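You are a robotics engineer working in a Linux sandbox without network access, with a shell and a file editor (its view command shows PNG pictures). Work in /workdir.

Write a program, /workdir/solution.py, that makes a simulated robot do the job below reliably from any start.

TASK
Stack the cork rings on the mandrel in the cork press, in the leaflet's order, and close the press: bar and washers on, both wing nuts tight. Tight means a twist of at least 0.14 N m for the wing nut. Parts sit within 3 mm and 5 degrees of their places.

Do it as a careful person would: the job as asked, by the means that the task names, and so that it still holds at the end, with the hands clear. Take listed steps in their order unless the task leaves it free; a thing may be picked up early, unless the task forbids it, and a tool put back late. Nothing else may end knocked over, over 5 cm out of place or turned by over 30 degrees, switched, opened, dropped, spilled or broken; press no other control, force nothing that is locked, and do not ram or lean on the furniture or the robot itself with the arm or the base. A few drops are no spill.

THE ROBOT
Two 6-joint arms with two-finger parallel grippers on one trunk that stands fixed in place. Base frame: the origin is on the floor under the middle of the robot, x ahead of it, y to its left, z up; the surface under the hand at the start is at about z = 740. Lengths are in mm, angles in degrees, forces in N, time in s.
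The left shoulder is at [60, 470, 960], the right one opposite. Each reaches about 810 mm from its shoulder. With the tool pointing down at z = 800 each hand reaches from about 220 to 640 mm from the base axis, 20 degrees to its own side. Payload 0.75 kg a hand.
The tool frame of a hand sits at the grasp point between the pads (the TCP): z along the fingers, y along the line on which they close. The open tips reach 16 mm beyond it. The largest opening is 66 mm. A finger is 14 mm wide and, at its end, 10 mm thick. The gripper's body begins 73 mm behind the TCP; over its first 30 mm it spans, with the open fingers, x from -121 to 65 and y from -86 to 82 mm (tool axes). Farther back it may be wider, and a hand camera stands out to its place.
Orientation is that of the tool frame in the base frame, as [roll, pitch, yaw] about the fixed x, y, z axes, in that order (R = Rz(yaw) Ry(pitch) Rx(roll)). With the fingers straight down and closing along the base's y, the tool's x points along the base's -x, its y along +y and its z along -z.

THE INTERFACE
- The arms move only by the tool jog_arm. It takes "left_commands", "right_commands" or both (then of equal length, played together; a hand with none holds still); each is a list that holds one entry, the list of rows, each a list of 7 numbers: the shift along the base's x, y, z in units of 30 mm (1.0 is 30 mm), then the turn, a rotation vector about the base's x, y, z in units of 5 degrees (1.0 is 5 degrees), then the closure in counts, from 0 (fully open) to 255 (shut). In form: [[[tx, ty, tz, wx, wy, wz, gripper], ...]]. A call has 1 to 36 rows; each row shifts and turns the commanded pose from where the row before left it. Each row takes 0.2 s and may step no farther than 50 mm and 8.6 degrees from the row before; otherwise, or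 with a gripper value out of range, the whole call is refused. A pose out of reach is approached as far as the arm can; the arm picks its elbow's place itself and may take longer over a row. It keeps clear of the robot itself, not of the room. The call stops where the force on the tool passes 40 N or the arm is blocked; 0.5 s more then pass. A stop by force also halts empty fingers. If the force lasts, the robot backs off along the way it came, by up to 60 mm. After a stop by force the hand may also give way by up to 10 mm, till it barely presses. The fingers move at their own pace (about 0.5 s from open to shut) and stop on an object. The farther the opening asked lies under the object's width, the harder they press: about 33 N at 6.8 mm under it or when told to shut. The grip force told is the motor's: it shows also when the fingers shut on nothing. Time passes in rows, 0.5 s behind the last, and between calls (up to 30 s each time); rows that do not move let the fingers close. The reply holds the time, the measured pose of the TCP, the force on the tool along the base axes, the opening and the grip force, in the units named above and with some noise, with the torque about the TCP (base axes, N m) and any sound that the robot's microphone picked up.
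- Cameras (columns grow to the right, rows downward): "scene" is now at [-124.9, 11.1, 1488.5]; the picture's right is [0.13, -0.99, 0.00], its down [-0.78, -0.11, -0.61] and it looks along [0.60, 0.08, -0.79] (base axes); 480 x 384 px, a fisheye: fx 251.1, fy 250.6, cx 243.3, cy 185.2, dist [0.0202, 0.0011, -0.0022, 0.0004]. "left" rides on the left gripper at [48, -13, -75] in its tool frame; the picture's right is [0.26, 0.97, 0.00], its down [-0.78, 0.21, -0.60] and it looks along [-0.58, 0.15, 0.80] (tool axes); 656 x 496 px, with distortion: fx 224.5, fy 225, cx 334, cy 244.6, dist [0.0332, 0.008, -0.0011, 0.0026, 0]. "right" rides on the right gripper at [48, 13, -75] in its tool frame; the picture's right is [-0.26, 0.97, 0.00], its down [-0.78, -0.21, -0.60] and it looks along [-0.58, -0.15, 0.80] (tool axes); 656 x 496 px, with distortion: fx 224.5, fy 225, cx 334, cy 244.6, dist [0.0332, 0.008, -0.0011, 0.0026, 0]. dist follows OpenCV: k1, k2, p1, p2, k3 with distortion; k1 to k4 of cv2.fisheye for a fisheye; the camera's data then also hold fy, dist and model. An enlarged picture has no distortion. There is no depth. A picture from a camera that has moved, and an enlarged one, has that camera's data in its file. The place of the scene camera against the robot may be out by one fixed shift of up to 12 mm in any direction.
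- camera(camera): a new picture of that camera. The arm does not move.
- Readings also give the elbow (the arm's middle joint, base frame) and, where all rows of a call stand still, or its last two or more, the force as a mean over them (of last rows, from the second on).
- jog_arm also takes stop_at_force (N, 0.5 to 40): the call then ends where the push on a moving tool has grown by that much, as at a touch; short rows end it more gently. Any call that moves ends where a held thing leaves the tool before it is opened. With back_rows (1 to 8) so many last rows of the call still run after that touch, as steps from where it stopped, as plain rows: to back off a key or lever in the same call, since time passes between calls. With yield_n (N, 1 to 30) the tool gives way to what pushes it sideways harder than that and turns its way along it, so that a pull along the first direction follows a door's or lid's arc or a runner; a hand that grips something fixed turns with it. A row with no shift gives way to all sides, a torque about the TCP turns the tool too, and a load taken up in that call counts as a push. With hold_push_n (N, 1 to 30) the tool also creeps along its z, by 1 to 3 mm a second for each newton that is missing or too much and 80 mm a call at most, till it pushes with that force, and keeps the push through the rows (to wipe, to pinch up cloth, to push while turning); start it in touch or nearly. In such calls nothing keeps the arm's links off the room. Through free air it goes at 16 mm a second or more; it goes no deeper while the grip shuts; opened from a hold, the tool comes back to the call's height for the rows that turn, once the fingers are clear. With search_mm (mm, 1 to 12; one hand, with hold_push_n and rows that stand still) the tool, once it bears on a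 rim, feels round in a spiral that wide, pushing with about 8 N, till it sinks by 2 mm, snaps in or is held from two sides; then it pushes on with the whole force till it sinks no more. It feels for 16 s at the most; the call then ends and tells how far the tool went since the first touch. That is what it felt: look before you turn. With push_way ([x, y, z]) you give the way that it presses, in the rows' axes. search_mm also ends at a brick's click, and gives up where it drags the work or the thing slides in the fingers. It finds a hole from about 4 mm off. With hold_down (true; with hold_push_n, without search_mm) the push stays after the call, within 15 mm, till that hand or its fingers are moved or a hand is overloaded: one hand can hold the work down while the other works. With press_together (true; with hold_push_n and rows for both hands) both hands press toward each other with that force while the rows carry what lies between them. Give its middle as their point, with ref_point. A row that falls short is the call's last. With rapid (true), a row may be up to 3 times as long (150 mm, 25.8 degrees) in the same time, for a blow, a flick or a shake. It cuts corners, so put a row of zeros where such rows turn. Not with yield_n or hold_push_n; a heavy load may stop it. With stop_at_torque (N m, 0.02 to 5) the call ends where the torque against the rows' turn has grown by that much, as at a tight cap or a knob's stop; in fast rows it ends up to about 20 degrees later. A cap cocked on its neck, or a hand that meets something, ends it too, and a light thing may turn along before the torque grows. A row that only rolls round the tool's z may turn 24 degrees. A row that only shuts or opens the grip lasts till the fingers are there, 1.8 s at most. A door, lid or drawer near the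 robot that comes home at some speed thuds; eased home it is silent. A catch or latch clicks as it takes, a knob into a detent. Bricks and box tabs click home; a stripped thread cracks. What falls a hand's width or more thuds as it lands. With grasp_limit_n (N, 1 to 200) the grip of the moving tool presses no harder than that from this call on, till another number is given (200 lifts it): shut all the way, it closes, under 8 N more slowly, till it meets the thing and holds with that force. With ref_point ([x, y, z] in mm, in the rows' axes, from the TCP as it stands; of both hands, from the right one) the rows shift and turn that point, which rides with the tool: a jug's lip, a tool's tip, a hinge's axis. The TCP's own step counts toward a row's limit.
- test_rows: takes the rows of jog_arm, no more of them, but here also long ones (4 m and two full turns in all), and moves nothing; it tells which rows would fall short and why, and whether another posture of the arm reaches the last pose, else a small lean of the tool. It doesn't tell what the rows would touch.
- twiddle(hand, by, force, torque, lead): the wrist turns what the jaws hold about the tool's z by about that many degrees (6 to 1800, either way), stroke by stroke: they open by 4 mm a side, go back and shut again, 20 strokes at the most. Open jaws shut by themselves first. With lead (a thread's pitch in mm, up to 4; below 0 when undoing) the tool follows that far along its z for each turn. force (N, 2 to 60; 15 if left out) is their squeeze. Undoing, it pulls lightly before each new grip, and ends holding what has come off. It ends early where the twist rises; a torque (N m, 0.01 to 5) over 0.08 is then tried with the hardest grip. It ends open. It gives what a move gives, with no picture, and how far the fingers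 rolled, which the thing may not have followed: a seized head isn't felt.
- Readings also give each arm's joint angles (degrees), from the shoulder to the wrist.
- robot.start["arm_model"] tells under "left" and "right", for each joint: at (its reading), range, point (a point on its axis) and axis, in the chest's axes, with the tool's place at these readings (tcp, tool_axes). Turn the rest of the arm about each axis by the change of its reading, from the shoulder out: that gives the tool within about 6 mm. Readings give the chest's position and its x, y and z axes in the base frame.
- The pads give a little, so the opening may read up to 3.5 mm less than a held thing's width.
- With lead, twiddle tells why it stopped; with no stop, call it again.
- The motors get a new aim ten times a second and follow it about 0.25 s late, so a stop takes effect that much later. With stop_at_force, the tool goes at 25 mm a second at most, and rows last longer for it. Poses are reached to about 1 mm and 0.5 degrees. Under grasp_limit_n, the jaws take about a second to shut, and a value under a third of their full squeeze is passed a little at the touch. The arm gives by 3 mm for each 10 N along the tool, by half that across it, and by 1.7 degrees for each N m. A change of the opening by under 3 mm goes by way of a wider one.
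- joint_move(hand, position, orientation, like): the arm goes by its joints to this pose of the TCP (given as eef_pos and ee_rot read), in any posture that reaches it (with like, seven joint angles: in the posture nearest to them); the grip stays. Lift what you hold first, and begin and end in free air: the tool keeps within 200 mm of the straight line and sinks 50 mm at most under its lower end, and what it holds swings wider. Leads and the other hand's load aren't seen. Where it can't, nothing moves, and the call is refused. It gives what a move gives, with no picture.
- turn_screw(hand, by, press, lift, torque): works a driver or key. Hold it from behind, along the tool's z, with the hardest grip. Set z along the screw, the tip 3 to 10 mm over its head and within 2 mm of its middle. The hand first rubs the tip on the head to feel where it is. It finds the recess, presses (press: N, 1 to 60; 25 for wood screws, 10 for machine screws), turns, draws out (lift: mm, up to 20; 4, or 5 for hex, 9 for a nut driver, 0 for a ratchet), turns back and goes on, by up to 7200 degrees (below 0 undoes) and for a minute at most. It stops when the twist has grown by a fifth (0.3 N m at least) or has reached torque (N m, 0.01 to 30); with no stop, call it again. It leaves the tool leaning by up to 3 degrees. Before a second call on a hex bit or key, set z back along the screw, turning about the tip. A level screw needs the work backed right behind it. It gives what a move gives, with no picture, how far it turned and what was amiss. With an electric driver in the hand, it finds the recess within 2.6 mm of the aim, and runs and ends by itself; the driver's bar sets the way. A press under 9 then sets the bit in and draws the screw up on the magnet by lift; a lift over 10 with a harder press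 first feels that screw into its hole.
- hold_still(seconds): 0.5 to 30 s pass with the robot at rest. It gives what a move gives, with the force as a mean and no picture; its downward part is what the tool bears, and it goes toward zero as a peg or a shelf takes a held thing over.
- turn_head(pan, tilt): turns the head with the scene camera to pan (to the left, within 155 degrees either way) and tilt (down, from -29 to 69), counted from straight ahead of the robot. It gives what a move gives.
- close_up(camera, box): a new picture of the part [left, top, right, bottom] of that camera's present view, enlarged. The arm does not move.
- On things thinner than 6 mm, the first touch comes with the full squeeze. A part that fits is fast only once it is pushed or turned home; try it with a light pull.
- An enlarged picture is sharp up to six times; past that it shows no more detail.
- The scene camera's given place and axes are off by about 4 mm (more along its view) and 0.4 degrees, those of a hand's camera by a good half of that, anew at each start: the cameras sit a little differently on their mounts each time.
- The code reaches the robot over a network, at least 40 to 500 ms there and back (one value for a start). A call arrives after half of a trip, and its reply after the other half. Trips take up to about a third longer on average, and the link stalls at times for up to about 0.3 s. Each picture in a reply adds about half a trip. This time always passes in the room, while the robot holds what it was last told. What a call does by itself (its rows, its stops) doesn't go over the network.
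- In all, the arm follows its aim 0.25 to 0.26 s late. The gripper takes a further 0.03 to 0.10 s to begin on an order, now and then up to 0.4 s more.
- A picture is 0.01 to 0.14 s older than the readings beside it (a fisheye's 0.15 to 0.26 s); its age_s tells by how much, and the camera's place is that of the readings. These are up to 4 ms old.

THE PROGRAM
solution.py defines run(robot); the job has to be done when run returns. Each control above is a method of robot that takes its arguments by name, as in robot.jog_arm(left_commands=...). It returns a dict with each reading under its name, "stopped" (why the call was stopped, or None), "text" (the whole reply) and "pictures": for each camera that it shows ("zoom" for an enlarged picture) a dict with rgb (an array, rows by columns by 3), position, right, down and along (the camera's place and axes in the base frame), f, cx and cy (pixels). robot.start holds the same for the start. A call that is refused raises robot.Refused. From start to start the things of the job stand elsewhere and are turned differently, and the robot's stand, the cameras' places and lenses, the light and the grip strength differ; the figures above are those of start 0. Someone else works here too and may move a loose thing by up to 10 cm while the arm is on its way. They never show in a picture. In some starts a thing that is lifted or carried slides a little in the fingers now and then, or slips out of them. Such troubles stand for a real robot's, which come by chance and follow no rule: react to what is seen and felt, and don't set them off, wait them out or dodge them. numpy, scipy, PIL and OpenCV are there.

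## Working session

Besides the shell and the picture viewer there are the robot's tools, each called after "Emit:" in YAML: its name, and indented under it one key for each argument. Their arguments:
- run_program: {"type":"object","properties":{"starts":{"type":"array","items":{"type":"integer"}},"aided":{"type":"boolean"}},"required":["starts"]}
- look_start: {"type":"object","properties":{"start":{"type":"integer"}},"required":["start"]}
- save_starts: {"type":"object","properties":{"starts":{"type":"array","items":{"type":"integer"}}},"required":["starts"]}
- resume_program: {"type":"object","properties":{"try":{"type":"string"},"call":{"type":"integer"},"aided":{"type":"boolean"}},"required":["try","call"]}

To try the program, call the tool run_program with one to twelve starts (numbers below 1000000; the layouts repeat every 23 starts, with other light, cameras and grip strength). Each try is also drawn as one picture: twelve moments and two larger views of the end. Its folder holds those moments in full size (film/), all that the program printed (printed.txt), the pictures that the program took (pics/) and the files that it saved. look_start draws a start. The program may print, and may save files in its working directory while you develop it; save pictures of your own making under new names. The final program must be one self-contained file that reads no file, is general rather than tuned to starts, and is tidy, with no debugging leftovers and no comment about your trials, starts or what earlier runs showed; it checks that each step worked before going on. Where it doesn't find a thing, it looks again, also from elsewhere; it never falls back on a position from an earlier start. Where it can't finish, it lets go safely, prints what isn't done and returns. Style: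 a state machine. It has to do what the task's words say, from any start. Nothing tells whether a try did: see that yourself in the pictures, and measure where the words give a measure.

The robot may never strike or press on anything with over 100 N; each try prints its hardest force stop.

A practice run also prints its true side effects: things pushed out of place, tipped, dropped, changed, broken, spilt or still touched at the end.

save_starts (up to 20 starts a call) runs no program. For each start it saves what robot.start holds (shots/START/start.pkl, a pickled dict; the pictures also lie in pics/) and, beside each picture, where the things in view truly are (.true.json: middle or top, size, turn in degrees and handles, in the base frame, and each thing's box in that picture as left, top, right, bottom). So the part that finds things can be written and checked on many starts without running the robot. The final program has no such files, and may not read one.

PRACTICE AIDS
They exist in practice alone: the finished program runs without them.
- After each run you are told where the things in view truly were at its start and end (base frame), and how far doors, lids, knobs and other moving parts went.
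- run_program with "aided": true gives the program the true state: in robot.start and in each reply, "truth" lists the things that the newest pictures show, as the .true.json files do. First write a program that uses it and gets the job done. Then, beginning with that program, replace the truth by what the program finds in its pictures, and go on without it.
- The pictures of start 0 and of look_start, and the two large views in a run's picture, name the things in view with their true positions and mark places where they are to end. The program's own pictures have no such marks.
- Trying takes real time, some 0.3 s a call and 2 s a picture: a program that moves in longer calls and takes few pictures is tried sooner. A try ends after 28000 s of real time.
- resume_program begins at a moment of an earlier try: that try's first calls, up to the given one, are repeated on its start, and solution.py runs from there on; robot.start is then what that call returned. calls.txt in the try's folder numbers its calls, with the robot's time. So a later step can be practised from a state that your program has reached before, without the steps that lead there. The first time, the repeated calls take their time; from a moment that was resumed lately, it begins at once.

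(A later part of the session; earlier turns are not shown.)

```bash
cd /workdir; ls src dev; wc -l src/*.py dev/*.py
```

```text
dev:
a1.py
a2.py
a3.py
a4.py
a5.py
a6.py
a7.py
a8.py
a9.py
b1.py
b2.py
b3.py
b4.py
b5.py
base0.py
c1.py
c2.py
c3.py
d1.py
d2.py
d3.py
e1.py
e2.py
e3.py
fix.pkl
g1.py
g2.py
g3.py
g4.py
g5.py
g6.py
g7.py
g8.py
g9.py
h1.py
h2.py
h3.py
h4.py
h5.py
hooks.py
lib.py
mk.sh
pnp.pkl
pnp0.py
pnp1.py
show.py
util.py
view0.py
x1.py
x2.py
x3.py
x4.py
x5.py

src:
a_geometry.py
b_shapes.py
c_view.py
d_survey.py
e_kinematics.py
f_arm.py
g_plan.py
h_hand.py
i_job.py
   125 src/a_geometry.py
   176 src/b_shapes.py
   198 src/c_view.py
   328 src/d_survey.py
   185 src/e_kinematics.py
   273 src/f_arm.py
    97 src/g_plan.py
   112 src/h_hand.py
   215 src/i_job.py
     7 dev/a1.py
    35 dev/a2.py
    13 dev/a3.py
    22 dev/a4.py
    33 dev/a5.py
    22 dev/a6.py
    13 dev/a7.py
    48 dev/a8.py
    20 dev/a9.py
    26 dev/b1.py
    48 dev/b2.py
     6 dev/b3.py
    51 dev/b4.py
    43 dev/b5.py
    40 dev/base0.py
    35 dev/c1.py
     6 dev/c2.py
     8 dev/c3.py
    16 dev/d1.py
    21 dev/d2.py
    20 dev/d3.py
    30 dev/e1.py
    19 dev/e2.py
    23 dev/e3.py
     5 dev/g1.py
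     9 dev/g2.py
    15 dev/g3.py
    48 dev/g4.py
    19 dev/g5.py
    18 dev/g6.py
    13 dev/g7.py
     5 dev/g8.py
    16 dev/g9.py
    32 dev/h1.py
    43 dev/h2.py
    11 dev/h3.py
    13 dev/h4.py
    21 dev/h5.py
    45 dev/hooks.py
    22 dev/lib.py
    21 dev/pnp0.py
    20 dev/pnp1.py
     7 dev/show.py
    16 dev/util.py
    81 dev/view0.py
    40 dev/x1.py
    34 dev/x2.py
    68 dev/x3.py
    26 dev/x4.py
     8 dev/x5.py
  2970 total
```

```bash
cd /workdir; cat src/a_geometry.py src/b_shapes.py src/c_view.py
```

```text
from dataclasses import dataclass, field
from functools import cached_property, lru_cache

import cv2
import numpy as np
from scipy.spatial import ConvexHull, KDTree
from scipy.spatial.transform import Rotation

# ---------------------------------------------------------------------------------------------
# Geometry. Lengths are in mm, angles in degrees; a pose is a 4 x 4 matrix.
# ---------------------------------------------------------------------------------------------

UP = np.array([0.0, 0.0, 1.0])


def unit(v):
    return v / (np.linalg.norm(v, axis=-1, keepdims=True) + 1e-12)


def rot(vector):
    """The rotation matrix of a rotation vector."""
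    return cv2.Rodrigues(np.radians(np.asarray(vector, float)))[0]


def rotvec(matrix):
    return Rotation.from_matrix(matrix).as_rotvec(degrees=True)


def rot_y(angle):
    return rot([0, angle, 0])


def rot_z(angle):
    return rot([0, 0, angle])


def swing(a, b):
    """The smallest rotation that turns direction a into direction b."""
    return rot(unit(np.cross(a, b) + [1e-9, 0, 0]) * angle_between(a, b))


def angle_between(a, b):
    return np.degrees(np.arctan2(np.linalg.norm(np.cross(a, b)), np.dot(a, b)))


def heading(v):
    return np.degrees(np.arctan2(v[1], v[0]))


def wrap(angle, period=360):
    return (angle + period / 2) % period - period / 2


def frame(origin=(0, 0, 0), axes=None):
    pose = np.eye(4)
    pose[:3, 3] = origin
    if axes is not None:
        pose[:3, :3] = axes
    return pose


def inverse(pose):
    return frame(-pose[:3, 3] @ pose[:3, :3], pose[:3, :3].T)


def apply(pose, points):
    return np.asarray(points, float) @ pose[:3, :3].T + pose[:3, 3]


def shifted(pose, shift):
    return frame(pose[:3, 3] + shift, pose[:3, :3])


def nudged(pose, x):
    """The pose shifted by x[:3] and turned about its own origin by x[3:6]."""
    return frame(pose[:3, 3] + x[:3], rot(x[3:6]) @ pose[:3, :3])


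def difference(pose, base):
    """The nudge that takes base to pose."""
    return np.r_[pose[:3, 3] - base[:3, 3], rotvec(pose[:3, :3] @ base[:3, :3].T)]


def span(a, b):
    """The level distance between two points."""
    return float(np.hypot(a[0] - b[0], a[1] - b[1]))


def jacobian(function, x, steps):
    base = function(x)
    columns = [(function(x + step * e) - base) / step for e, step in zip(np.eye(len(x)), steps)]
    return base, np.stack(columns, -1)


class Solid:
    """A convex body, held as its corners and its outward face planes."""

    def __init__(self, corners, planes=None):
        self.corners = np.asarray(corners, float)
        if planes is None:
            planes = np.unique(ConvexHull(self.corners).equations.round(6), axis=0)
        self.planes = planes
        self.low, self.high = self.corners.min(0), self.corners.max(0)
        self.middle = (self.low + self.high) / 2
        self.radius = np.linalg.norm(self.corners - self.middle, axis=1).max()

    def at(self, pose):
        normals = self.planes[:, :3] @ pose[:3, :3].T
        return Solid(apply(pose, self.corners), np.c_[normals, self.planes[:, 3] - normals @ pose[:3, 3]])

    def gap(self, other):
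        """A lower bound of the distance to another solid; below zero where they overlap."""
        return max((b.corners @ a.planes[:, :3].T + a.planes[:, 3]).min(0).max()
                   for a, b in ((self, other), (other, self)))

    def hides(self, eye, points, skin=0.25):
        """Which points lie behind or inside this solid, seen from the eye."""
        height = self.planes[:, :3] @ eye + self.planes[:, 3] + skin
        rate = (points - eye) @ self.planes[:, :3].T + 1e-12
        crossing = -height / rate
        enter = np.where(rate < 0, crossing, 0).max(1)
        leave = np.where(rate > 0, crossing, 1).min(1)
        return np.maximum(enter, 0) < np.minimum(leave, 1)


# ---------------------------------------------------------------------------------------------
# The shapes of the things: solids to keep clear of, and edges to find in pictures.
# ---------------------------------------------------------------------------------------------

def segment(a, b, step):
    """Edge samples (point, tangent) along a straight line."""
    a, b = np.asarray(a, float), np.asarray(b, float)
    count = max(1, round(np.linalg.norm(b - a) / step))
    share = (np.arange(count) + 0.5) / count
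    return np.stack([a + share[:, None] * (b - a), np.tile(unit(b - a), (count, 1))], 1)


def circle(radius, centre, count):
    """Edge samples (point, tangent) round a level circle."""
    angles = 2 * np.pi * np.arange(count) / count
    c, s = np.cos(angles), np.sin(angles)
    return np.stack([radius * np.c_[c, s, 0 * c] + centre, np.c_[-s, c, 0 * c]], 1)


class Shape:
    """Boxes, upright cylinders and holes in a thing's own frame."""

    def __init__(self, step):
        self.step, self.solids, self.rods, self.bevels = step, [], [], []
        self.lines = np.zeros((0, 2, 3))

    def draw(self, *samples):
        self.lines = np.concatenate([self.lines, *samples])
        return self

    def prism(self, lower, upper, drawn=True):
        self.solids.append(Solid(np.r_[lower, upper]))
        for i in range(len(lower) if drawn else 0):
            self.draw(*(segment(a, b, self.step) for a, b in
                        ((lower[i - 1], lower[i]), (upper[i - 1], upper[i]), (lower[i], upper[i]))))
        return self

    def box(self, xs, ys, zs, drawn=True):
        outline = [(xs[0], ys[0]), (xs[1], ys[0]), (xs[1], ys[1]), (xs[0], ys[1])]
        return self.prism(*(np.array([(x, y, z) for x, y in outline], float) for z in zs), drawn)

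    def round(self, radius, centre):
        return circle(radius, centre, max(24, round(6.3 * radius / min(self.step, 2))))

    def rim(self, radius, z, x=0, y=0):
        return self.draw(self.round(radius, [x, y, z]))

    def cylinder(self, radius, zs, x=0, y=0, bevels=(0, 0)):
        """An upright cylinder, its ends bevelled by so much; an end whose bevel is None isn't drawn."""
        foot, ends = np.array([x, y, 0.0]), []
        for z, bevel, side in zip(zs, bevels, (-1, 1)):
            ends.append(z - side * (bevel or 0))
            if bevel == 0:
                self.rim(radius, z, x, y)
            elif bevel:
                self.bevels.append((self.round(radius, foot + ends[-1] * UP), bevel, side))
        self.solids.append(Solid(np.concatenate([circle(radius, foot + z * UP, 16)[:, 0] for z in ends])))
        self.rods.append((foot, radius, ends))
        return self

    def edges(self, eye):
        """All edge samples, with the cylinders' flanks and bevels as an eye in the shape's frame sees them."""
        edges = [self.lines]
        for foot, radius, zs in self.rods:
            distance = span(eye, foot)
            if distance > 1.2 * radius and zs[1] - zs[0] > 2 * self.step:
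                for side in (-1, 1):
                    turn = heading(eye - foot) + side * np.degrees(np.arccos(radius / distance))
                    point = foot + rot_z(turn)[:, 0] * radius
                    edges.append(segment(point + zs[0] * UP, point + zs[1] * UP, self.step))
        for outer, bevel, side in self.bevels:
            outward, toward = outer[:, 1, [1, 0, 2]] * [1, -1, 0], eye - outer[:, 0]
            flank, end = (outward * toward).sum(1), side * toward[:, 2]
            inner = np.stack([outer[:, 0] + bevel * (side * UP - outward), outer[:, 1]], 1)
            edges += [outer[((flank > 0) != (flank + end > 0)) | (flank > 0) & (end > 0)],
                      inner[(flank + end > 0) != (end > 0)]]
        return np.concatenate(edges)


TABLE = 740.0
BLOCK_TOP, STUD_TOP, STUD_Y = 30.0, 186.0, 58.0   # in the press's frame, which lies on the table
ROD, HOLE_DEPTH = 3.16, 26.0                      # the mandrel's radius, and how deep it stands in the press
STAND = np.array([66.8, -70.5, 8.0])              # the mandrel's foot in the parts board's frame
HEIGHT = {"burl": 12.7, "plain": 12.7, "red": 6.35, "green": 6.35,
          "washer": 2.0, "nut": 8.6, "bar": 14.0, "mandrel": 176.0}
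RINGS = ("burl", "plain", "red", "green")
FIXTURES = ("press", "ring board", "parts board", "leaflet")


def disc_shape(radius, height, bore, bevel):
    shape = Shape(1.5).cylinder(radius, (-height / 2, height / 2), bevels=(bevel, bevel))
    return shape.rim(bore, height / 2).rim(bore, -height / 2)


def nut_shape():
    shape = Shape(1.2).cylinder(7, (-4.3, 4.3)).rim(4.7, 4.3).rim(4.7, -4.3)
    blade = [(6.6, -2.6), (14.8, 2.1), (19, 10.4), (17, 14.7), (12.3, 14.7), (6.6, 4.4)]
    for side in (-1, 1):
        shape.prism(*(np.array([(side * r, y, z) for r, z in blade]) for y in (-1.57, 1.57)))
    return shape


def bar_shape():
    shape = Shape(3).box((-15, 15), (-78, 78), (-6.8, 6.8))
    for y in (-STUD_Y, 0, STUD_Y):
        shape.rim(4.65, 6.8, 0, y).rim(4.65, -6.8, 0, y)
    return shape


def press_shape():
    shape = Shape(4).box((-38, 38), (-105, 105), (0.5, 4)).box((-30, 30), (-80, 80), (4, BLOCK_TOP))
    for side in (-1, 1):
        shape.cylinder(3.9, (BLOCK_TOP, STUD_TOP), 0, side * STUD_Y, (0, 0.9))
        shape.rim(3.45, 4.7, 24, side * 93).rim(3.45, 4.7, -24, side * 93)
    return shape.rim(3.8, BLOCK_TOP)


def ring_board_shape():
    shape = Shape(4).box((-97.5, 97.5), (-120, 120), (0, 8))
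    for x in (-66, 0, 66):
        for y in (-90, -30, 30, 90):
            shape.cylinder(8.6, (8, 13.3), x, y).box((x - 2, x + 2), (y - 2, y + 2), (13, 17), drawn=False)
    return shape


def parts_board_shape():
    shape = Shape(4).box((-97.5, 97.5), (-105, 105), (0, 8)).cylinder(12.9, (8, 35), *STAND[:2])
    for y in (55, -15.2):
        shape.box((0.8, 46.8), (y - 3.9, y + 3.9), (8, 15.2))
    for y in (75, 30):
        shape.cylinder(6.6, (8, 15.1), -54.7, y).box((-57, -52.5), (y - 2, y + 2), (15, 19), drawn=False)
    return shape


def leaflet_shape():
    side = [(0, 0), (0, 8), (160, 255), (200, 255), (200, 0)]
    return Shape(10).prism(*(np.array([(x, y, z) for x, z in side], float) for y in (-215, 215)), drawn=False)


SHAPES = {**{kind: disc_shape(15.55, HEIGHT[kind], 4.35, 0.5) for kind in RINGS},
          "washer": disc_shape(11.5, 1.9, 4.35, 0), "nut": nut_shape(), "bar": bar_shape(),
          "mandrel": Shape(2.5).cylinder(ROD, (-88, 88), bevels=(1.2, 1.2)),
          "stand": Shape(2).cylinder(ROD, (-61, 88), bevels=(None, 1.2)).cylinder(13.05, (-88, -61)),
          "hole": Shape(0.5).rim(3.8, 0),
          "rod top": Shape(1.5).cylinder(ROD, (-25, 0), bevels=(None, 1.2)),
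          "press": press_shape(), "ring board": ring_board_shape(),
          "parts board": parts_board_shape(), "leaflet": leaflet_shape()}


@dataclass(frozen=True, eq=False)
class Thing:
    kind: str
    pose: np.ndarray
    score: float = 1.0

    @property
    def shape(self):
        return SHAPES[self.kind]

    @property
    def place(self):
        return self.pose[:3, 3]

    @property
    def tilt(self):
        return angle_between(self.pose[:3, 2], UP)

    @cached_property
    def solids(self):
        return [solid.at(self.pose) for solid in self.shape.solids]


def solids_of(things, but=None):
    return [solid for thing in things if thing is not but for solid in thing.solids]


# ---------------------------------------------------------------------------------------------
# Pictures, and fitting shapes to their edges.
# ---------------------------------------------------------------------------------------------

class View:
    """A picture with its camera's pose (x right, y down, z along) and lens."""

    def __init__(self, rgb, pose, focal, centre, distortion=None, fisheye=False):
        self.rgb, self.pose = rgb, pose
        self.focal, self.centre = np.asarray(focal, float), np.asarray(centre, float)
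        self.distortion, self.fisheye = distortion, fisheye
        self.blinds = []

    @classmethod
    def of(cls, picture):
        u, _, v = np.linalg.svd(np.array([picture["right"], picture["down"], picture["along"]]).T)
        return cls(np.ascontiguousarray(picture["rgb"], np.uint8), frame(picture["position"], u @ v),
                   (picture["f"], picture.get("fy", picture["f"])), (picture["cx"], picture["cy"]),
                   picture.get("dist"), picture.get("model") == "fisheye")

    @property
    def eye(self):
        return self.pose[:3, 3]

    def pixel(self, local):
        """The pixels of points given in the camera's frame."""
        xy = np.clip(local[..., :2] / np.maximum(local[..., 2:], 1e-3), -30, 30)
        if self.distortion is not None:
            k, r2 = self.distortion, (xy * xy).sum(-1, keepdims=True)
            if self.fisheye:
                r = np.sqrt(r2) + 1e-9
                t = np.arctan(r)
                xy = xy / r * t * np.polyval([k[3], k[2], k[1], k[0], 1], t * t)
            else:
                r2, a, b = np.minimum(r2, 4), xy[..., :1], xy[..., 1:]
                xy = xy * (1 + k[0] * r2 + k[1] * r2 ** 2) + (r2 < 4) * np.concatenate(
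                    [2 * k[2] * a * b + k[3] * (r2 + 2 * a * a), k[2] * (r2 + 2 * b * b) + 2 * k[3] * a * b], -1)
        return xy * self.focal + self.centre

    def project(self, points):
        return self.pixel((np.asarray(points, float) - self.eye) @ self.pose[:3, :3])

    def ray(self, pixels):
        pixels = np.asarray(pixels, float)
        local = np.concatenate([(pixels - self.centre) / self.focal, np.ones_like(pixels[..., :1])], -1)
        for _ in range(0 if self.distortion is None else 25):
            local[..., :2] += 0.7 * (pixels - self.pixel(local)) / self.focal
        return unit(local) @ self.pose[:3, :3].T

    def hit(self, pixels, z):
        """Where the rays of these pixels meet the level z."""
        ray = self.ray(pixels)
        return self.eye + ray * (z - self.eye[2]) / ray[..., 2:]

    def scale(self, point):
        """Pixels to a millimetre at that point."""
        return self.focal[0] / max((point - self.eye) @ self.pose[:3, 2], 10)

    def margin(self, pixels):
        rows, columns = self.rgb.shape[:2]
        return np.minimum(pixels, np.array([columns - 1, rows - 1]) - pixels).min(-1)

    @staticmethod
    def sample(image, pixels):
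        grid = np.atleast_2d(pixels).astype(np.float32).reshape(-1, np.atleast_2d(pixels).shape[-2], 2)
        values = cv2.remap(image, grid, None, cv2.INTER_LINEAR, borderMode=cv2.BORDER_REPLICATE)
        return values.reshape(np.shape(pixels)[:-1] + image.shape[2:])

    @cached_property
    def tone(self):
        tone = cv2.LUT(self.rgb, np.log(np.arange(256, dtype=np.float32) + 25))
        return cv2.GaussianBlur(tone, (0, 0), 0.7, dst=tone)

    @cached_property
    def grain(self):
        """The edges' strength and direction, as a vector at twice their normal's angle."""
        grain = np.zeros((*self.rgb.shape[:2], 2), np.float32)
        for top in range(0, len(grain), 128):
            start = max(top - 1, 0)
            gx, gy = (cv2.Sobel(self.tone[start:top + 129], cv2.CV_32F, k, 1 - k, scale=1 / 8)[top - start:][:128]
                      for k in (1, 0))
            xx, xy, yy = (np.einsum("ijk,ijk->ij", a, b) / 3 for a, b in ((gx, gx), (gx, gy), (gy, gy)))
            grain[top:top + 128] = np.dstack([xx - yy, 2 * xy]) / (xx + yy + 0.02 * np.sqrt(xx + yy) + 1e-9)[..., None]
        return grain

    def outline(self, shape, pose, solids=(), border=2):
        """The shape's edge samples in sight: own points, pixels and normals in the picture."""
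        eye = apply(inverse(pose), self.eye)
        edges = shape.edges(eye)
        points = apply(pose, edges[:, 0])
        pixels = self.project(points)
        keep = np.flatnonzero(self.margin(pixels) > border)
        for solid in shape.solids:
            keep = keep[~solid.hides(eye, edges[keep, 0])]
        if len(keep):
            middle = points[keep].mean(0)
            toward, reach = unit(middle - self.eye), np.linalg.norm(points[keep] - middle, axis=1).max()
            for solid in (*solids, *self.blinds):
                if np.linalg.norm(np.cross(solid.middle - self.eye, toward)) < solid.radius + reach:
                    keep = keep[~solid.hides(self.eye, points[keep])]
        tangents = unit(self.project(apply(pose, edges[keep, 0] + 0.1 * edges[keep, 1])) - pixels[keep])
        return edges[keep, 0], pixels[keep], tangents[:, ::-1] * [-1, 1]

    def nearest_edges(self, pixels, normals, width):
        """For each sample, the offset of the best edge along its normal, and that edge's worth."""
        offsets = np.arange(-np.ceil(width) - 1, np.ceil(width) + 1.01, 0.5)
        line = pixels[:, None] + offsets[None, :, None] * normals[:, None]
        along = (normals[:, ::-1] * [1, -1])[:, None]
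        profile = sum(self.sample(self.tone, line + k * along) for k in (-1.5, 0, 1.5)) / 3
        slope = np.sqrt(((profile[:, 2:] - profile[:, :-2]) ** 2).mean(2))
        left, here, right = slope[:, :-2], slope[:, 1:-1], slope[:, 2:]
        offsets = offsets[2:-2]
        merit = (here >= right) * (here > left) * here / (here + 0.03) * np.exp(-0.7 * (offsets / width) ** 2)
        best = np.arange(len(pixels)), merit.argmax(1)
        bend = np.minimum(left[best] - 2 * here[best] + right[best], -1e-9)
        shift = np.clip(0.25 * (left[best] - right[best]) / bend, -0.3, 0.3)
        return offsets[best[1]] + shift, (merit[best] > 0) * here[best] ** 2 / (here[best] ** 2 + 0.012 ** 2)

    def votes(self, pixels, normals, reach):
        """How well an outline matches the picture's edges at each shift of up to reach pixels."""
        size = 2 * reach + 1
        low = np.round(pixels.min(0)).astype(int) - reach
        high = np.round(pixels.max(0)).astype(int) + reach + 1
        patch = cv2.warpAffine(self.grain, np.float32([[1, 0, -low[0]], [0, 1, -low[1]]]),
                               tuple(map(int, high - low)), flags=cv2.INTER_NEAREST)
        even, odd = cv2.split(patch)
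        total = np.zeros((size, size), np.float32)
        for (u, v), (a, b) in zip(np.round(pixels).astype(int) - low - reach, normals):
            window = np.s_[v:v + size, u:u + size]
            total += cv2.max(cv2.addWeighted(even[window], a * a - b * b, odd[window], 2 * a * b, 0), 0)
        return total / len(pixels)


def slide(view, shape, pose, reach, solids=()):
    """Search across the line of sight, by up to reach mm, for the best match: (score, pose)."""
    centre = pose[:3, 3]
    reach = int(min(reach * view.scale(centre), 250)) + 1
    _, pixels, normals = view.outline(shape, pose, solids, border=-reach / 2)
    if len(pixels) < 12:
        return 0.0, pose
    stride = len(pixels) // 150 + 1
    votes = view.votes(pixels[::stride], normals[::stride], reach)
    _, score, _, peak = cv2.minMaxLoc(cv2.GaussianBlur(votes, (0, 0), 0.8))
    ray = view.ray(view.project(centre) + peak - reach)
    return score, frame(view.eye + ray * np.linalg.norm(centre - view.eye), pose[:3, :3])


def distinctness(pixels, normals, spacing):
    """For each edge sample, one over the number of samples that fall on the same bit of edge."""
    a, b = KDTree(pixels).query_pairs(max(0.4 * spacing, 1.5), output_type="ndarray").T
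    same = np.abs(((pixels[a] - pixels[b]) * normals[a]).sum(1)) < 2
    return 1 / (1 + np.bincount(np.r_[a[same], b[same]], minlength=len(pixels)))


@dataclass
class Fit:
    x: np.ndarray            # the parameters found
    score: float             # the share of the edge samples that lie on an edge
    count: int               # the number of samples in sight
    evidence: float          # grows with the length of distinct edges explained
    information: np.ndarray  # the inverse covariance that the picture alone gives


def snap(items, place, sigma, widths=(5, 3, 2, 1.5), solids=()):
    """Fit parameters x, of prior spread sigma, so that each (view, shape) at place(x) meets its edges."""
    sigma = np.maximum(np.asarray(sigma, float), 1e-4)
    x = np.zeros(len(sigma))
    for width in widths:
        seen = [view.outline(shape, pose, solids) for (view, shape), pose in zip(items, place(x))]
        live = [k for k, (points, _, _) in enumerate(seen) if len(points)]
        if sum(len(seen[k][0]) for k in live) < 10:
            return Fit(x, 0.0, 0, 0.0, np.zeros((len(x), len(x))))
        offset, worth = map(np.concatenate, zip(*(items[k][0].nearest_edges(*seen[k][1:], width) for k in live)))

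        def travel(y):
            poses = place(y)
            return np.concatenate([((items[k][0].project(apply(poses[k], seen[k][0])) - seen[k][1])
                                    * seen[k][2]).sum(1) for k in live])

        slope = jacobian(travel, x, np.full(len(x), 0.01))[1]
        start, miss = x, offset
        for strictness in (0.7, 0.5, 0.4, 0.3, 0.3):
            weight = worth / (1 + (miss / (width * strictness)) ** 2) ** 2 / 0.5 ** 2
            information = slope.T @ (slope * weight[:, None])
            x = x + np.linalg.solve(information + np.diag(sigma ** -2), slope.T @ (weight * miss) - x / sigma ** 2)
            miss = offset - slope @ (x - start)
    met = worth * np.exp(-(miss / 0.8) ** 2)
    share = np.concatenate([distinctness(*seen[k][1:], items[k][1].step * items[k][0].scale(place(x)[k][:3, 3]))
                            for k in live])
    return Fit(x, met @ share / share.sum(), len(miss), (met - 0.25) @ share, information)


def fit_pose(views, shape, pose, sigma, widths=(5, 3, 2, 1.5), solids=()):
    """Refine one thing's pose in these views: (fit, pose)."""
    fit = snap([(view, shape) for view in views], lambda x: [nudged(pose, x)] * len(views), sigma, widths, solids)
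    return fit, nudged(pose, fit.x)
```

```bash
cd /workdir; cat src/d_survey.py
```

```text
# ---------------------------------------------------------------------------------------------
# Finding the things in a plan of the table, pieced together from the scene camera's close-ups.
# ---------------------------------------------------------------------------------------------

PLAN_X, PLAN_Y, PLAN_PIXEL = (215, 890), (-735, 825), 0.625
COARSE = 3   # plan pixels to a pixel of the colour maps

# The logarithms of red, green and blue over those of the bare table.
TINT = {"burl": (-0.54, -0.89, -1.12), "red": (0.16, -0.86, -0.94), "plain": (0.28, 0.09, -0.27),
        "green": (-0.92, -0.24, -0.74), "board": (0.09, -0.29, -0.77)}


def make_plan(tiles):
    """One view straight down from the tiles' common eye."""
    eye = tiles[0].eye
    size = [round((high - low) / PLAN_PIXEL) for low, high in (PLAN_X, PLAN_Y)]
    plan = View(None, frame(eye, [[0, -1, 0], [-1, 0, 0], [0, 0, -1]]), [(eye[2] - TABLE) / PLAN_PIXEL] * 2,
                [(PLAN_Y[1] - eye[1]) / PLAN_PIXEL, (PLAN_X[1] - eye[0]) / PLAN_PIXEL])
    plan.rgb = np.zeros((*size, 3), np.uint8)

    def lens(view):
        return np.array([[view.focal[0], 0, view.centre[0]], [0, view.focal[1], view.centre[1]], [0, 0, 1]])

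    for top in range(0, size[0], 200):
        strip = plan.rgb[top:top + 200]
        total = np.zeros((*strip.shape[:2], 4), np.float32)
        for tile in tiles:
            inside = np.pad(np.ones(np.subtract(tile.rgb.shape[:2], 4), np.uint8), 2)
            weight = cv2.distanceTransform(inside, cv2.DIST_L1, 3)[..., None] ** 3
            mapping = lens(plan) @ plan.pose[:3, :3].T @ tile.pose[:3, :3] @ np.linalg.inv(lens(tile))
            mapping[1] -= top * mapping[2]
            total += cv2.warpPerspective(np.dstack([tile.rgb * weight, weight]), mapping, strip.shape[1::-1])
        strip[:] = total[..., :3] / (total[..., 3:] + 1e-6) + 0.5
    return plan


def blur(image, sigma):
    return cv2.GaussianBlur(image.astype(np.float32), (0, 0), sigma)


def peaks(response, count, radius, least):
    """The highest separate peaks of a map, as (column, row)."""
    response, found = response.copy(), []
    while len(found) < count and response.max() > least:
        found.append(cv2.minMaxLoc(response)[3])
        cv2.circle(response, found[-1], int(radius), -9, -1)
    return found


def attitudes(kind):
    """The ways in which a loose part may lie, in lots from the likeliest to the rarest."""
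    def leaning(tilts, ways):
        return [rot(tilt * rot_z(way)[:, 0]) for tilt in tilts for way in ways]

    if kind == "nut":
        upright = [rot_z(yaw) for yaw in range(0, 180, 15)]
        return (upright, [rot_z(yaw) @ rot([112, 0, 0]) for yaw in range(0, 360, 15)],
                [lean @ turn for lean in leaning([24], range(0, 360, 60)) for turn in upright[::2]])
    if kind == "washer":
        return [np.eye(3)], leaning([15, 28, 40], range(0, 360, 40))
    return [np.eye(3)], leaning([14, 28], range(0, 360, 45)), leaning([45], range(0, 360, 40)) + leaning([90], range(0, 180, 20))


def best_match(view, kind, guesses, reach, sigma, solids, keep=3):
    """The thing that fits the view best, from the most promising of the guessed poses: (evidence, thing)."""
    shape, found = SHAPES[kind], []
    widths = (8, 5, 3, 2, 1.5) if view.scale(guesses[0][:3, 3]) * shape.step > 4 else (4, 3, 2, 1.5)
    slid = sorted((slide(view, shape, pose, reach, solids) for pose in guesses), key=lambda s: -s[0])
    for _, pose in slid[:keep]:
        fit, pose = fit_pose([view], shape, pose, sigma, widths, solids)
        trust = 0.4 + 1.2 * fit.count / max(len(view.outline(shape, pose, border=-1e4)[0]), 1)
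        if kind == "washer":
            trust = min(trust, 0.3 + 2 * abs(unit(pose[:3, 3] - view.eye) @ pose[:3, 2]))
        found.append((fit.evidence, Thing(kind, pose, fit.score * min(1, trust))))
    return max(found, key=lambda f: f[0])


def recognise(view, kind, centre, reach, solids, depth=3):
    """Fit a small part near that centre, trying the rarer attitudes only if it fits badly."""
    evidence, best = -np.inf, None
    for rank, lot in enumerate(attitudes(kind)):
        lean = 8 if rank else 2
        match = best_match(view, kind, [frame(centre + 3 * bool(rank) * UP, axes) for axes in lot], reach,
                           [depth + 1, depth + 1, depth, lean, lean, 8], solids)
        if match[0] > evidence + 0.05 * abs(match[0]):
            evidence, best = match
        if best.score > (0.55 if kind == "nut" else 0.7):
            break
    return upright(best)


def upright(thing):
    """The same thing with its axis pointing up, if it is alike from both ends."""
    if thing.kind == "nut" or thing.pose[2, 2] >= 0:
        return thing
    return Thing(thing.kind, thing.pose @ frame(axes=rot_y(180)), thing.score)


def rested(thing, eye, solids):
    """The thing moved along the line of sight till it just lies on what is under it."""
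    ray = unit(thing.place - eye)
    under = [s for s in solids if s.high[2] < TABLE + 25 and span(s.middle, thing.place) < s.radius + 90]
    for along in np.arange(12, -30, -0.5):
        moved = Thing(thing.kind, shifted(thing.pose, along * ray), thing.score)
        if all(own.low[2] > TABLE and all(own.gap(s) > -0.8 for s in under) for own in moved.solids):
            return moved
    return thing


class Survey:
    """What a plan of the table shows."""

    def __init__(self, plan):
        self.plan = plan
        self.colour = np.log(self.shrunk(plan.rgb) + np.float32(4))
        self.busy = self.shrunk(np.einsum("ijk,ijk->ij", plan.grain, plan.grain))
        self.ground, self.table = self.bare_table()
        self.bright = (self.colour - self.ground)[..., 1] > 0.13

    @staticmethod
    def shrunk(image):
        return cv2.resize(image, None, fx=1 / COARSE, fy=1 / COARSE, interpolation=cv2.INTER_AREA)

    def point(self, cell, z):
        return self.plan.hit((np.asarray(cell) + 0.5) * COARSE - 0.5, z)

    def cells(self, points):
        return (self.plan.project(points) + 0.5) / COARSE - 0.5

    def bare_table(self):
        """The colour that the bare table would have at each cell, and the mask of the table top."""
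        rows, columns = self.colour.shape[:2]
        v, u = np.float32(np.mgrid[-1:1:rows * 1j, -1:1:columns * 1j])
        terms = np.stack([u ** i * v ** j for i in range(5) for j in range(3) if i + j < 5], -1)
        middle = self.colour[rows // 2:3 * rows // 4, columns // 5:4 * columns // 5].reshape(-1, 3)
        warmth = middle[:, 0] - middle[:, 2]
        self.ground = mean = np.median(middle[warmth < np.quantile(warmth, 0.4)], 0)
        plain = blur(self.busy, 6) < np.quantile(blur(self.busy, 6)[self.colour[..., 1] > mean[1] - 1], 0.6)
        for hue, brightness in ((0.06, 0.15), (0.05, 0.12), (0.05, 0.1), (0.04, 0.1), (0.04, 0.1)):
            bare = plain & (self.likeness((0, 0, 0), hue, brightness) > 0.3)
            known = terms[bare][::5]
            self.ground = mean + terms @ np.linalg.solve(known.T @ known + 5 * np.eye(terms.shape[-1], dtype="f"),
                                                         known.T @ (self.colour[bare][::5] - mean))
        bare = cv2.morphologyEx(np.uint8(self.likeness((0, 0, 0), 0.07, 0.25) > 0.3), cv2.MORPH_OPEN, np.ones((7, 7)))
        return self.ground, cv2.fillConvexPoly(np.zeros((rows, columns), np.uint8), self.largest_hull(bare), 1)

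    @staticmethod
    def largest_hull(mask):
        contours = cv2.findContours(mask, cv2.RETR_EXTERNAL, cv2.CHAIN_APPROX_SIMPLE)[0]
        return cv2.convexHull(max(contours, key=cv2.contourArea))[:, 0] if contours else np.zeros((1, 2), np.int32)

    def likeness(self, tint, hue=0.1, brightness=0.25):
        miss = self.colour - np.minimum(self.ground + np.float32(tint), np.log(np.float32(255)))
        level = miss.mean(2)
        return np.exp(-0.5 * (((miss - level[..., None]) ** 2).sum(2) / hue ** 2 + (level / brightness) ** 2))

    def covered(self, solids, grow=1):
        mask = np.zeros(self.table.shape, np.uint8)
        for solid in solids:
            cv2.fillConvexPoly(mask, cv2.convexHull(np.int32(np.round(self.cells(solid.corners)))), 1)
        return cv2.dilate(mask, np.ones((2 * grow + 1,) * 2)) > 0

    def patches(self, mask, size, z, count):
        """The poses of the rectangles of that size which the mask fills best."""
        mask = cv2.resize(mask.astype(np.float32), None, fx=0.5, fy=0.5, interpolation=cv2.INTER_AREA)
        cell = 2 * COARSE * PLAN_PIXEL
        half = int(np.hypot(*size) / 2 / cell) + 6
        grid = -cell * np.moveaxis(np.mgrid[-half:half + 1, -half:half + 1], 0, -1)
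        best, turn = np.zeros_like(mask), np.zeros_like(mask)
        for yaw in range(-90, 90, 3):
            outside = (np.abs(grid @ rot_z(yaw)[:2, :2]) - np.divide(size, 2)).max(-1)
            core, rim = outside < 0, (outside > 3) & (outside < 15)
            kernel = np.float32(core / core.sum() - 0.7 * rim / rim.sum())
            response = cv2.filter2D(mask, -1, kernel, borderType=cv2.BORDER_CONSTANT)
            turn[response > best], best = yaw, np.maximum(best, response)
        return [frame(self.point((2 * u + 0.5, 2 * v + 0.5), z), rot_z(turn[v, u]))
                for u, v in peaks(best, count, 12, 0.1)]

    def farther(self, pose, distance):
        return shifted(pose, distance * unit(pose[:3, 3] - self.plan.eye))

    def fixture(self, kind, mask, size, top, turns):
        guesses = [patch @ frame(-top * UP, rot_z(turn))
                   for patch in self.patches(mask, size, TABLE + top, 2) for turn in turns]
        thing = Thing(kind, np.eye(4), 0.0)
        for keep in (4, 3)[:len(guesses)]:
            thing = best_match(self.plan, kind, guesses, 15, [8, 8, 6, 0.5, 0.5, 3], (), keep)[1]
            guesses = [self.farther(thing.pose, distance) for distance in (-14, -7, 0, 7, 14)]
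        return thing

    def leaflet(self):
        """The leaflet, from the foot of the one large bright sheet."""
        sheet = cv2.morphologyEx(self.bright & self.table, cv2.MORPH_CLOSE, np.ones((3, 3)))
        for contour in cv2.findContours(sheet, cv2.RETR_EXTERNAL, cv2.CHAIN_APPROX_SIMPLE)[0]:
            cv2.drawContours(sheet, [contour], 0, 1, -1)
        sheet = cv2.morphologyEx(sheet, cv2.MORPH_OPEN, np.ones((25, 25)))
        corners = self.point(cv2.approxPolyDP(self.largest_hull(sheet), 4, True)[:, 0], TABLE)
        sides = [(a, b) for a, b in zip(corners, np.roll(corners, 1, 0)) if abs(a[1] - b[1]) > 200]
        if not sides:
            return []
        a, b = min(sides, key=lambda side: side[0][0] + side[1][0])
        return [Thing("leaflet", frame((a + b) / 2, rot_z(wrap(heading(b - a) - 90, 180))))]

    def fixtures(self):
        """The press, the boards and the leaflet. Their known sizes also set the camera's height and tilt."""
        leaflet = self.leaflet()
        free = self.table & ~self.covered(solids_of(leaflet), 3)
        board = (self.likeness(TINT["board"], 0.13, 0.25) > 0.25) & free
        things = [self.fixture("press", self.bright & free, (64, 160), BLOCK_TOP - 2, (0,)),
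                  self.fixture("ring board", board, (198, 240), 8, (0, 90)),
                  self.fixture("parts board", board, (198, 210), 8, (0, 90, 180, 270))]
        things = [thing for thing in things if thing.score > 0.3]
        eye = self.plan.eye.copy()

        def camera(x):
            return nudged(self.plan.pose, np.r_[0, 0, x[:3], 0])

        def level(thing, x):
            foot = eye + (thing.place - eye) * (TABLE - eye[2]) / (thing.place[2] - eye[2])
            return frame(foot + [*x[:2], 0], rot_z(heading(thing.pose[:3, 0]) + x[2]))

        def place(x):
            back = self.plan.pose @ inverse(camera(x))
            return [back @ level(thing, x[3 * k + 3:]) for k, thing in enumerate(things)]

        if things:
            x = snap([(self.plan, thing.shape) for thing in things], place,
                     [10, 0.5, 0.5] + [15, 15, 1] * len(things), (4, 3, 2, 1.5, 1.5)).x
            things = [Thing(thing.kind, level(thing, x[3 * k + 3:]), thing.score) for k, thing in enumerate(things)]
            self.plan.pose = camera(x)
        return things + self.leaflet()

    def floor(self, cell, known):
        """The height of the table, or of a board, at that cell."""
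        for thing in known:
            if thing.kind.endswith("board"):
                if thing.solids[0].gap(Solid([self.point(cell, TABLE + 6)], np.array([[0, 0, 0, -9.0]]))) < 0:
                    return TABLE + 8
        return TABLE

    def in_front(self, known):
        """The solids that may hide a part or pass for one: all but the boards and their low pegs."""
        return [s for thing in known for s in thing.solids if not thing.kind.endswith("board") or s.high[2] > TABLE + 25]

    def bar(self, known):
        tall = self.in_front(known)
        wood = self.bright & self.table & ~self.covered(tall, 2)
        finds = []
        for patch in self.patches(wood, (32, 156), TABLE + 16, 2):
            for lean, tilts in ((1, [(0, 0)]), (6, [(p, r) for p in (-7, 0, 7) for r in (-20, 0, 20, 90)])):
                guesses = [self.farther(patch @ frame([0, 0, -5], rot([*tilt, yaw])), distance)
                           for tilt in tilts for yaw in (-2, 0, 2) for distance in (-5, 5)]
                evidence, bar = best_match(self.plan, "bar", guesses, 12, [5, 5, 4, lean, lean, 4], tall, 2 + lean)
                finds.append((evidence * (1.05 if lean == 1 else 1), bar))
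        if not finds:
            return []
        bar = max(finds, key=lambda f: f[0])[1]
        return [rested(upright(bar), self.plan.eye, solids_of(known))] if bar.score > 0.35 else []

    def rings(self, known, wanted):
        tall = self.in_front(known)
        free = self.table & ~self.covered(tall)
        likeness = {kind: self.likeness(TINT[kind], 0.13 if kind in ("red", "green") else 0.09, 0.3) for kind in RINGS}
        likeness["plain"] *= likeness["plain"] > self.likeness(TINT["board"], 0.09, 0.3)
        found = []
        for kind in (kind for kind in RINGS if wanted.count(kind)):
            blob = blur(likeness[kind] * free, 4) - blur(likeness[kind] * free, 12)
            for cell in peaks(blob, wanted.count(kind) + 4, 9, max(0.03, 0.2 * blob.max())):
                centre = self.point(cell, self.floor(cell, known) + HEIGHT[kind] * 0.8) - 0.3 * HEIGHT[kind] * UP
                if len(self.choose(found, (), [kind] * wanted.count(kind), 0.6)) == wanted.count(kind):
                    break
                ring = recognise(self.plan, kind, centre, 10, tall)
                face = self.cells(apply(ring.pose, circle(10, HEIGHT[kind] / 2 * UP, 24)[:, 0]))
                share = np.quantile(View.sample(likeness[kind], face), 0.75)
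                found.append(Thing(kind, ring.pose, ring.score * min(1, 0.4 + 2 * share)))
        return self.choose(found, known, wanted, 0.38)

    def fittings(self, known, wanted):
        """Washers and nuts: sought wherever there are edges that the known things don't explain."""
        tall = self.in_front(known)
        explained = np.uint8(self.covered(tall, 2) | (cv2.erode(self.table, np.ones((7, 7))) == 0))
        for board in (thing for thing in known if thing.kind.endswith("board")):
            for cell in self.cells(apply(board.pose, self.plan.outline(board.shape, board.pose)[0])):
                cv2.circle(explained, tuple(map(int, np.round(cell))), 2, 1, -1)
        x, y = np.meshgrid(*[np.arange(-23, 24) * PLAN_PIXEL] * 2)
        rims = sum(np.exp(-((np.hypot(x, y) - radius) / 0.7) ** 2) for radius in (4.35, 11.5))
        rounds = sum(cv2.filter2D(self.plan.grain[..., k], -1, np.float32(wave(2 * np.arctan2(y, x)) * rims / rims.sum()))
                     for k, wave in enumerate((np.cos, np.sin)))
        rounds = self.shrunk(cv2.dilate(rounds, np.ones((3, 3)))) * self.table * ~self.covered(solids_of(t for t in known if t.kind in HEIGHT or t.kind == 'leaflet'))
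        cells = peaks(rounds, 6, 9, 0.08) + peaks(blur(self.busy * (explained == 0), 4), 12, 9, 0.012)
        found = []
        for cell in cells:
            if any(thing.score > 0.6 and span(self.point(cell, thing.place[2]), thing.place) < 18 for thing in found):
                continue
            sure = [thing.kind for thing in self.choose(found, (), wanted, 0.7)]
            for kind in (kind for kind in ("washer", "nut") if sure.count(kind) < wanted.count(kind)):
                centre = self.point(cell, self.floor(cell, known) + HEIGHT[kind] * 0.8) - 0.3 * HEIGHT[kind] * UP
                thing = recognise(self.plan, kind, centre, 12, tall)
                found.append(Thing(kind, thing.pose, thing.score * (1.25 if kind == "nut" else 1)))
                if found[-1].score > 0.7:
                    break
        return self.choose(found, known, wanted, 0.36)

    def choose(self, found, known, wanted, least):
        """The best of the finds that don't overlap, and of each kind no more than are wanted."""
        chosen = []
        for thing in sorted(found, key=lambda t: -t.score):
            room = sum(t.kind == thing.kind for t in chosen) < wanted.count(thing.kind)
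            if room and thing.score > least and all(span(thing.place, t.place) > 18 for t in chosen):
                chosen.append(thing)
        return [rested(thing, self.plan.eye, solids_of(known)) for thing in chosen]

    def mandrel(self, known):
        for board in (thing for thing in known if thing.kind == "parts board"):
            pose = frame(apply(board.pose, STAND + HEIGHT["mandrel"] / 2 * UP))
            fit, pose = fit_pose([self.plan], SHAPES["mandrel"], pose, [0.7, 0.7, 0.3, 0.7, 0.7, 0], solids=board.solids)
            if fit.score > 0.25:
                return [Thing("mandrel", pose, fit.score)]
        return []

    def parts(self, known, wanted):
        """The loose parts of the wanted kinds, one entry of wanted for each."""
        found = self.mandrel(known) if "mandrel" in wanted else []
        found += self.bar(known + found) if "bar" in wanted else []
        found += self.rings(known + found, wanted)
        return found + self.fittings(known + found, wanted)
```

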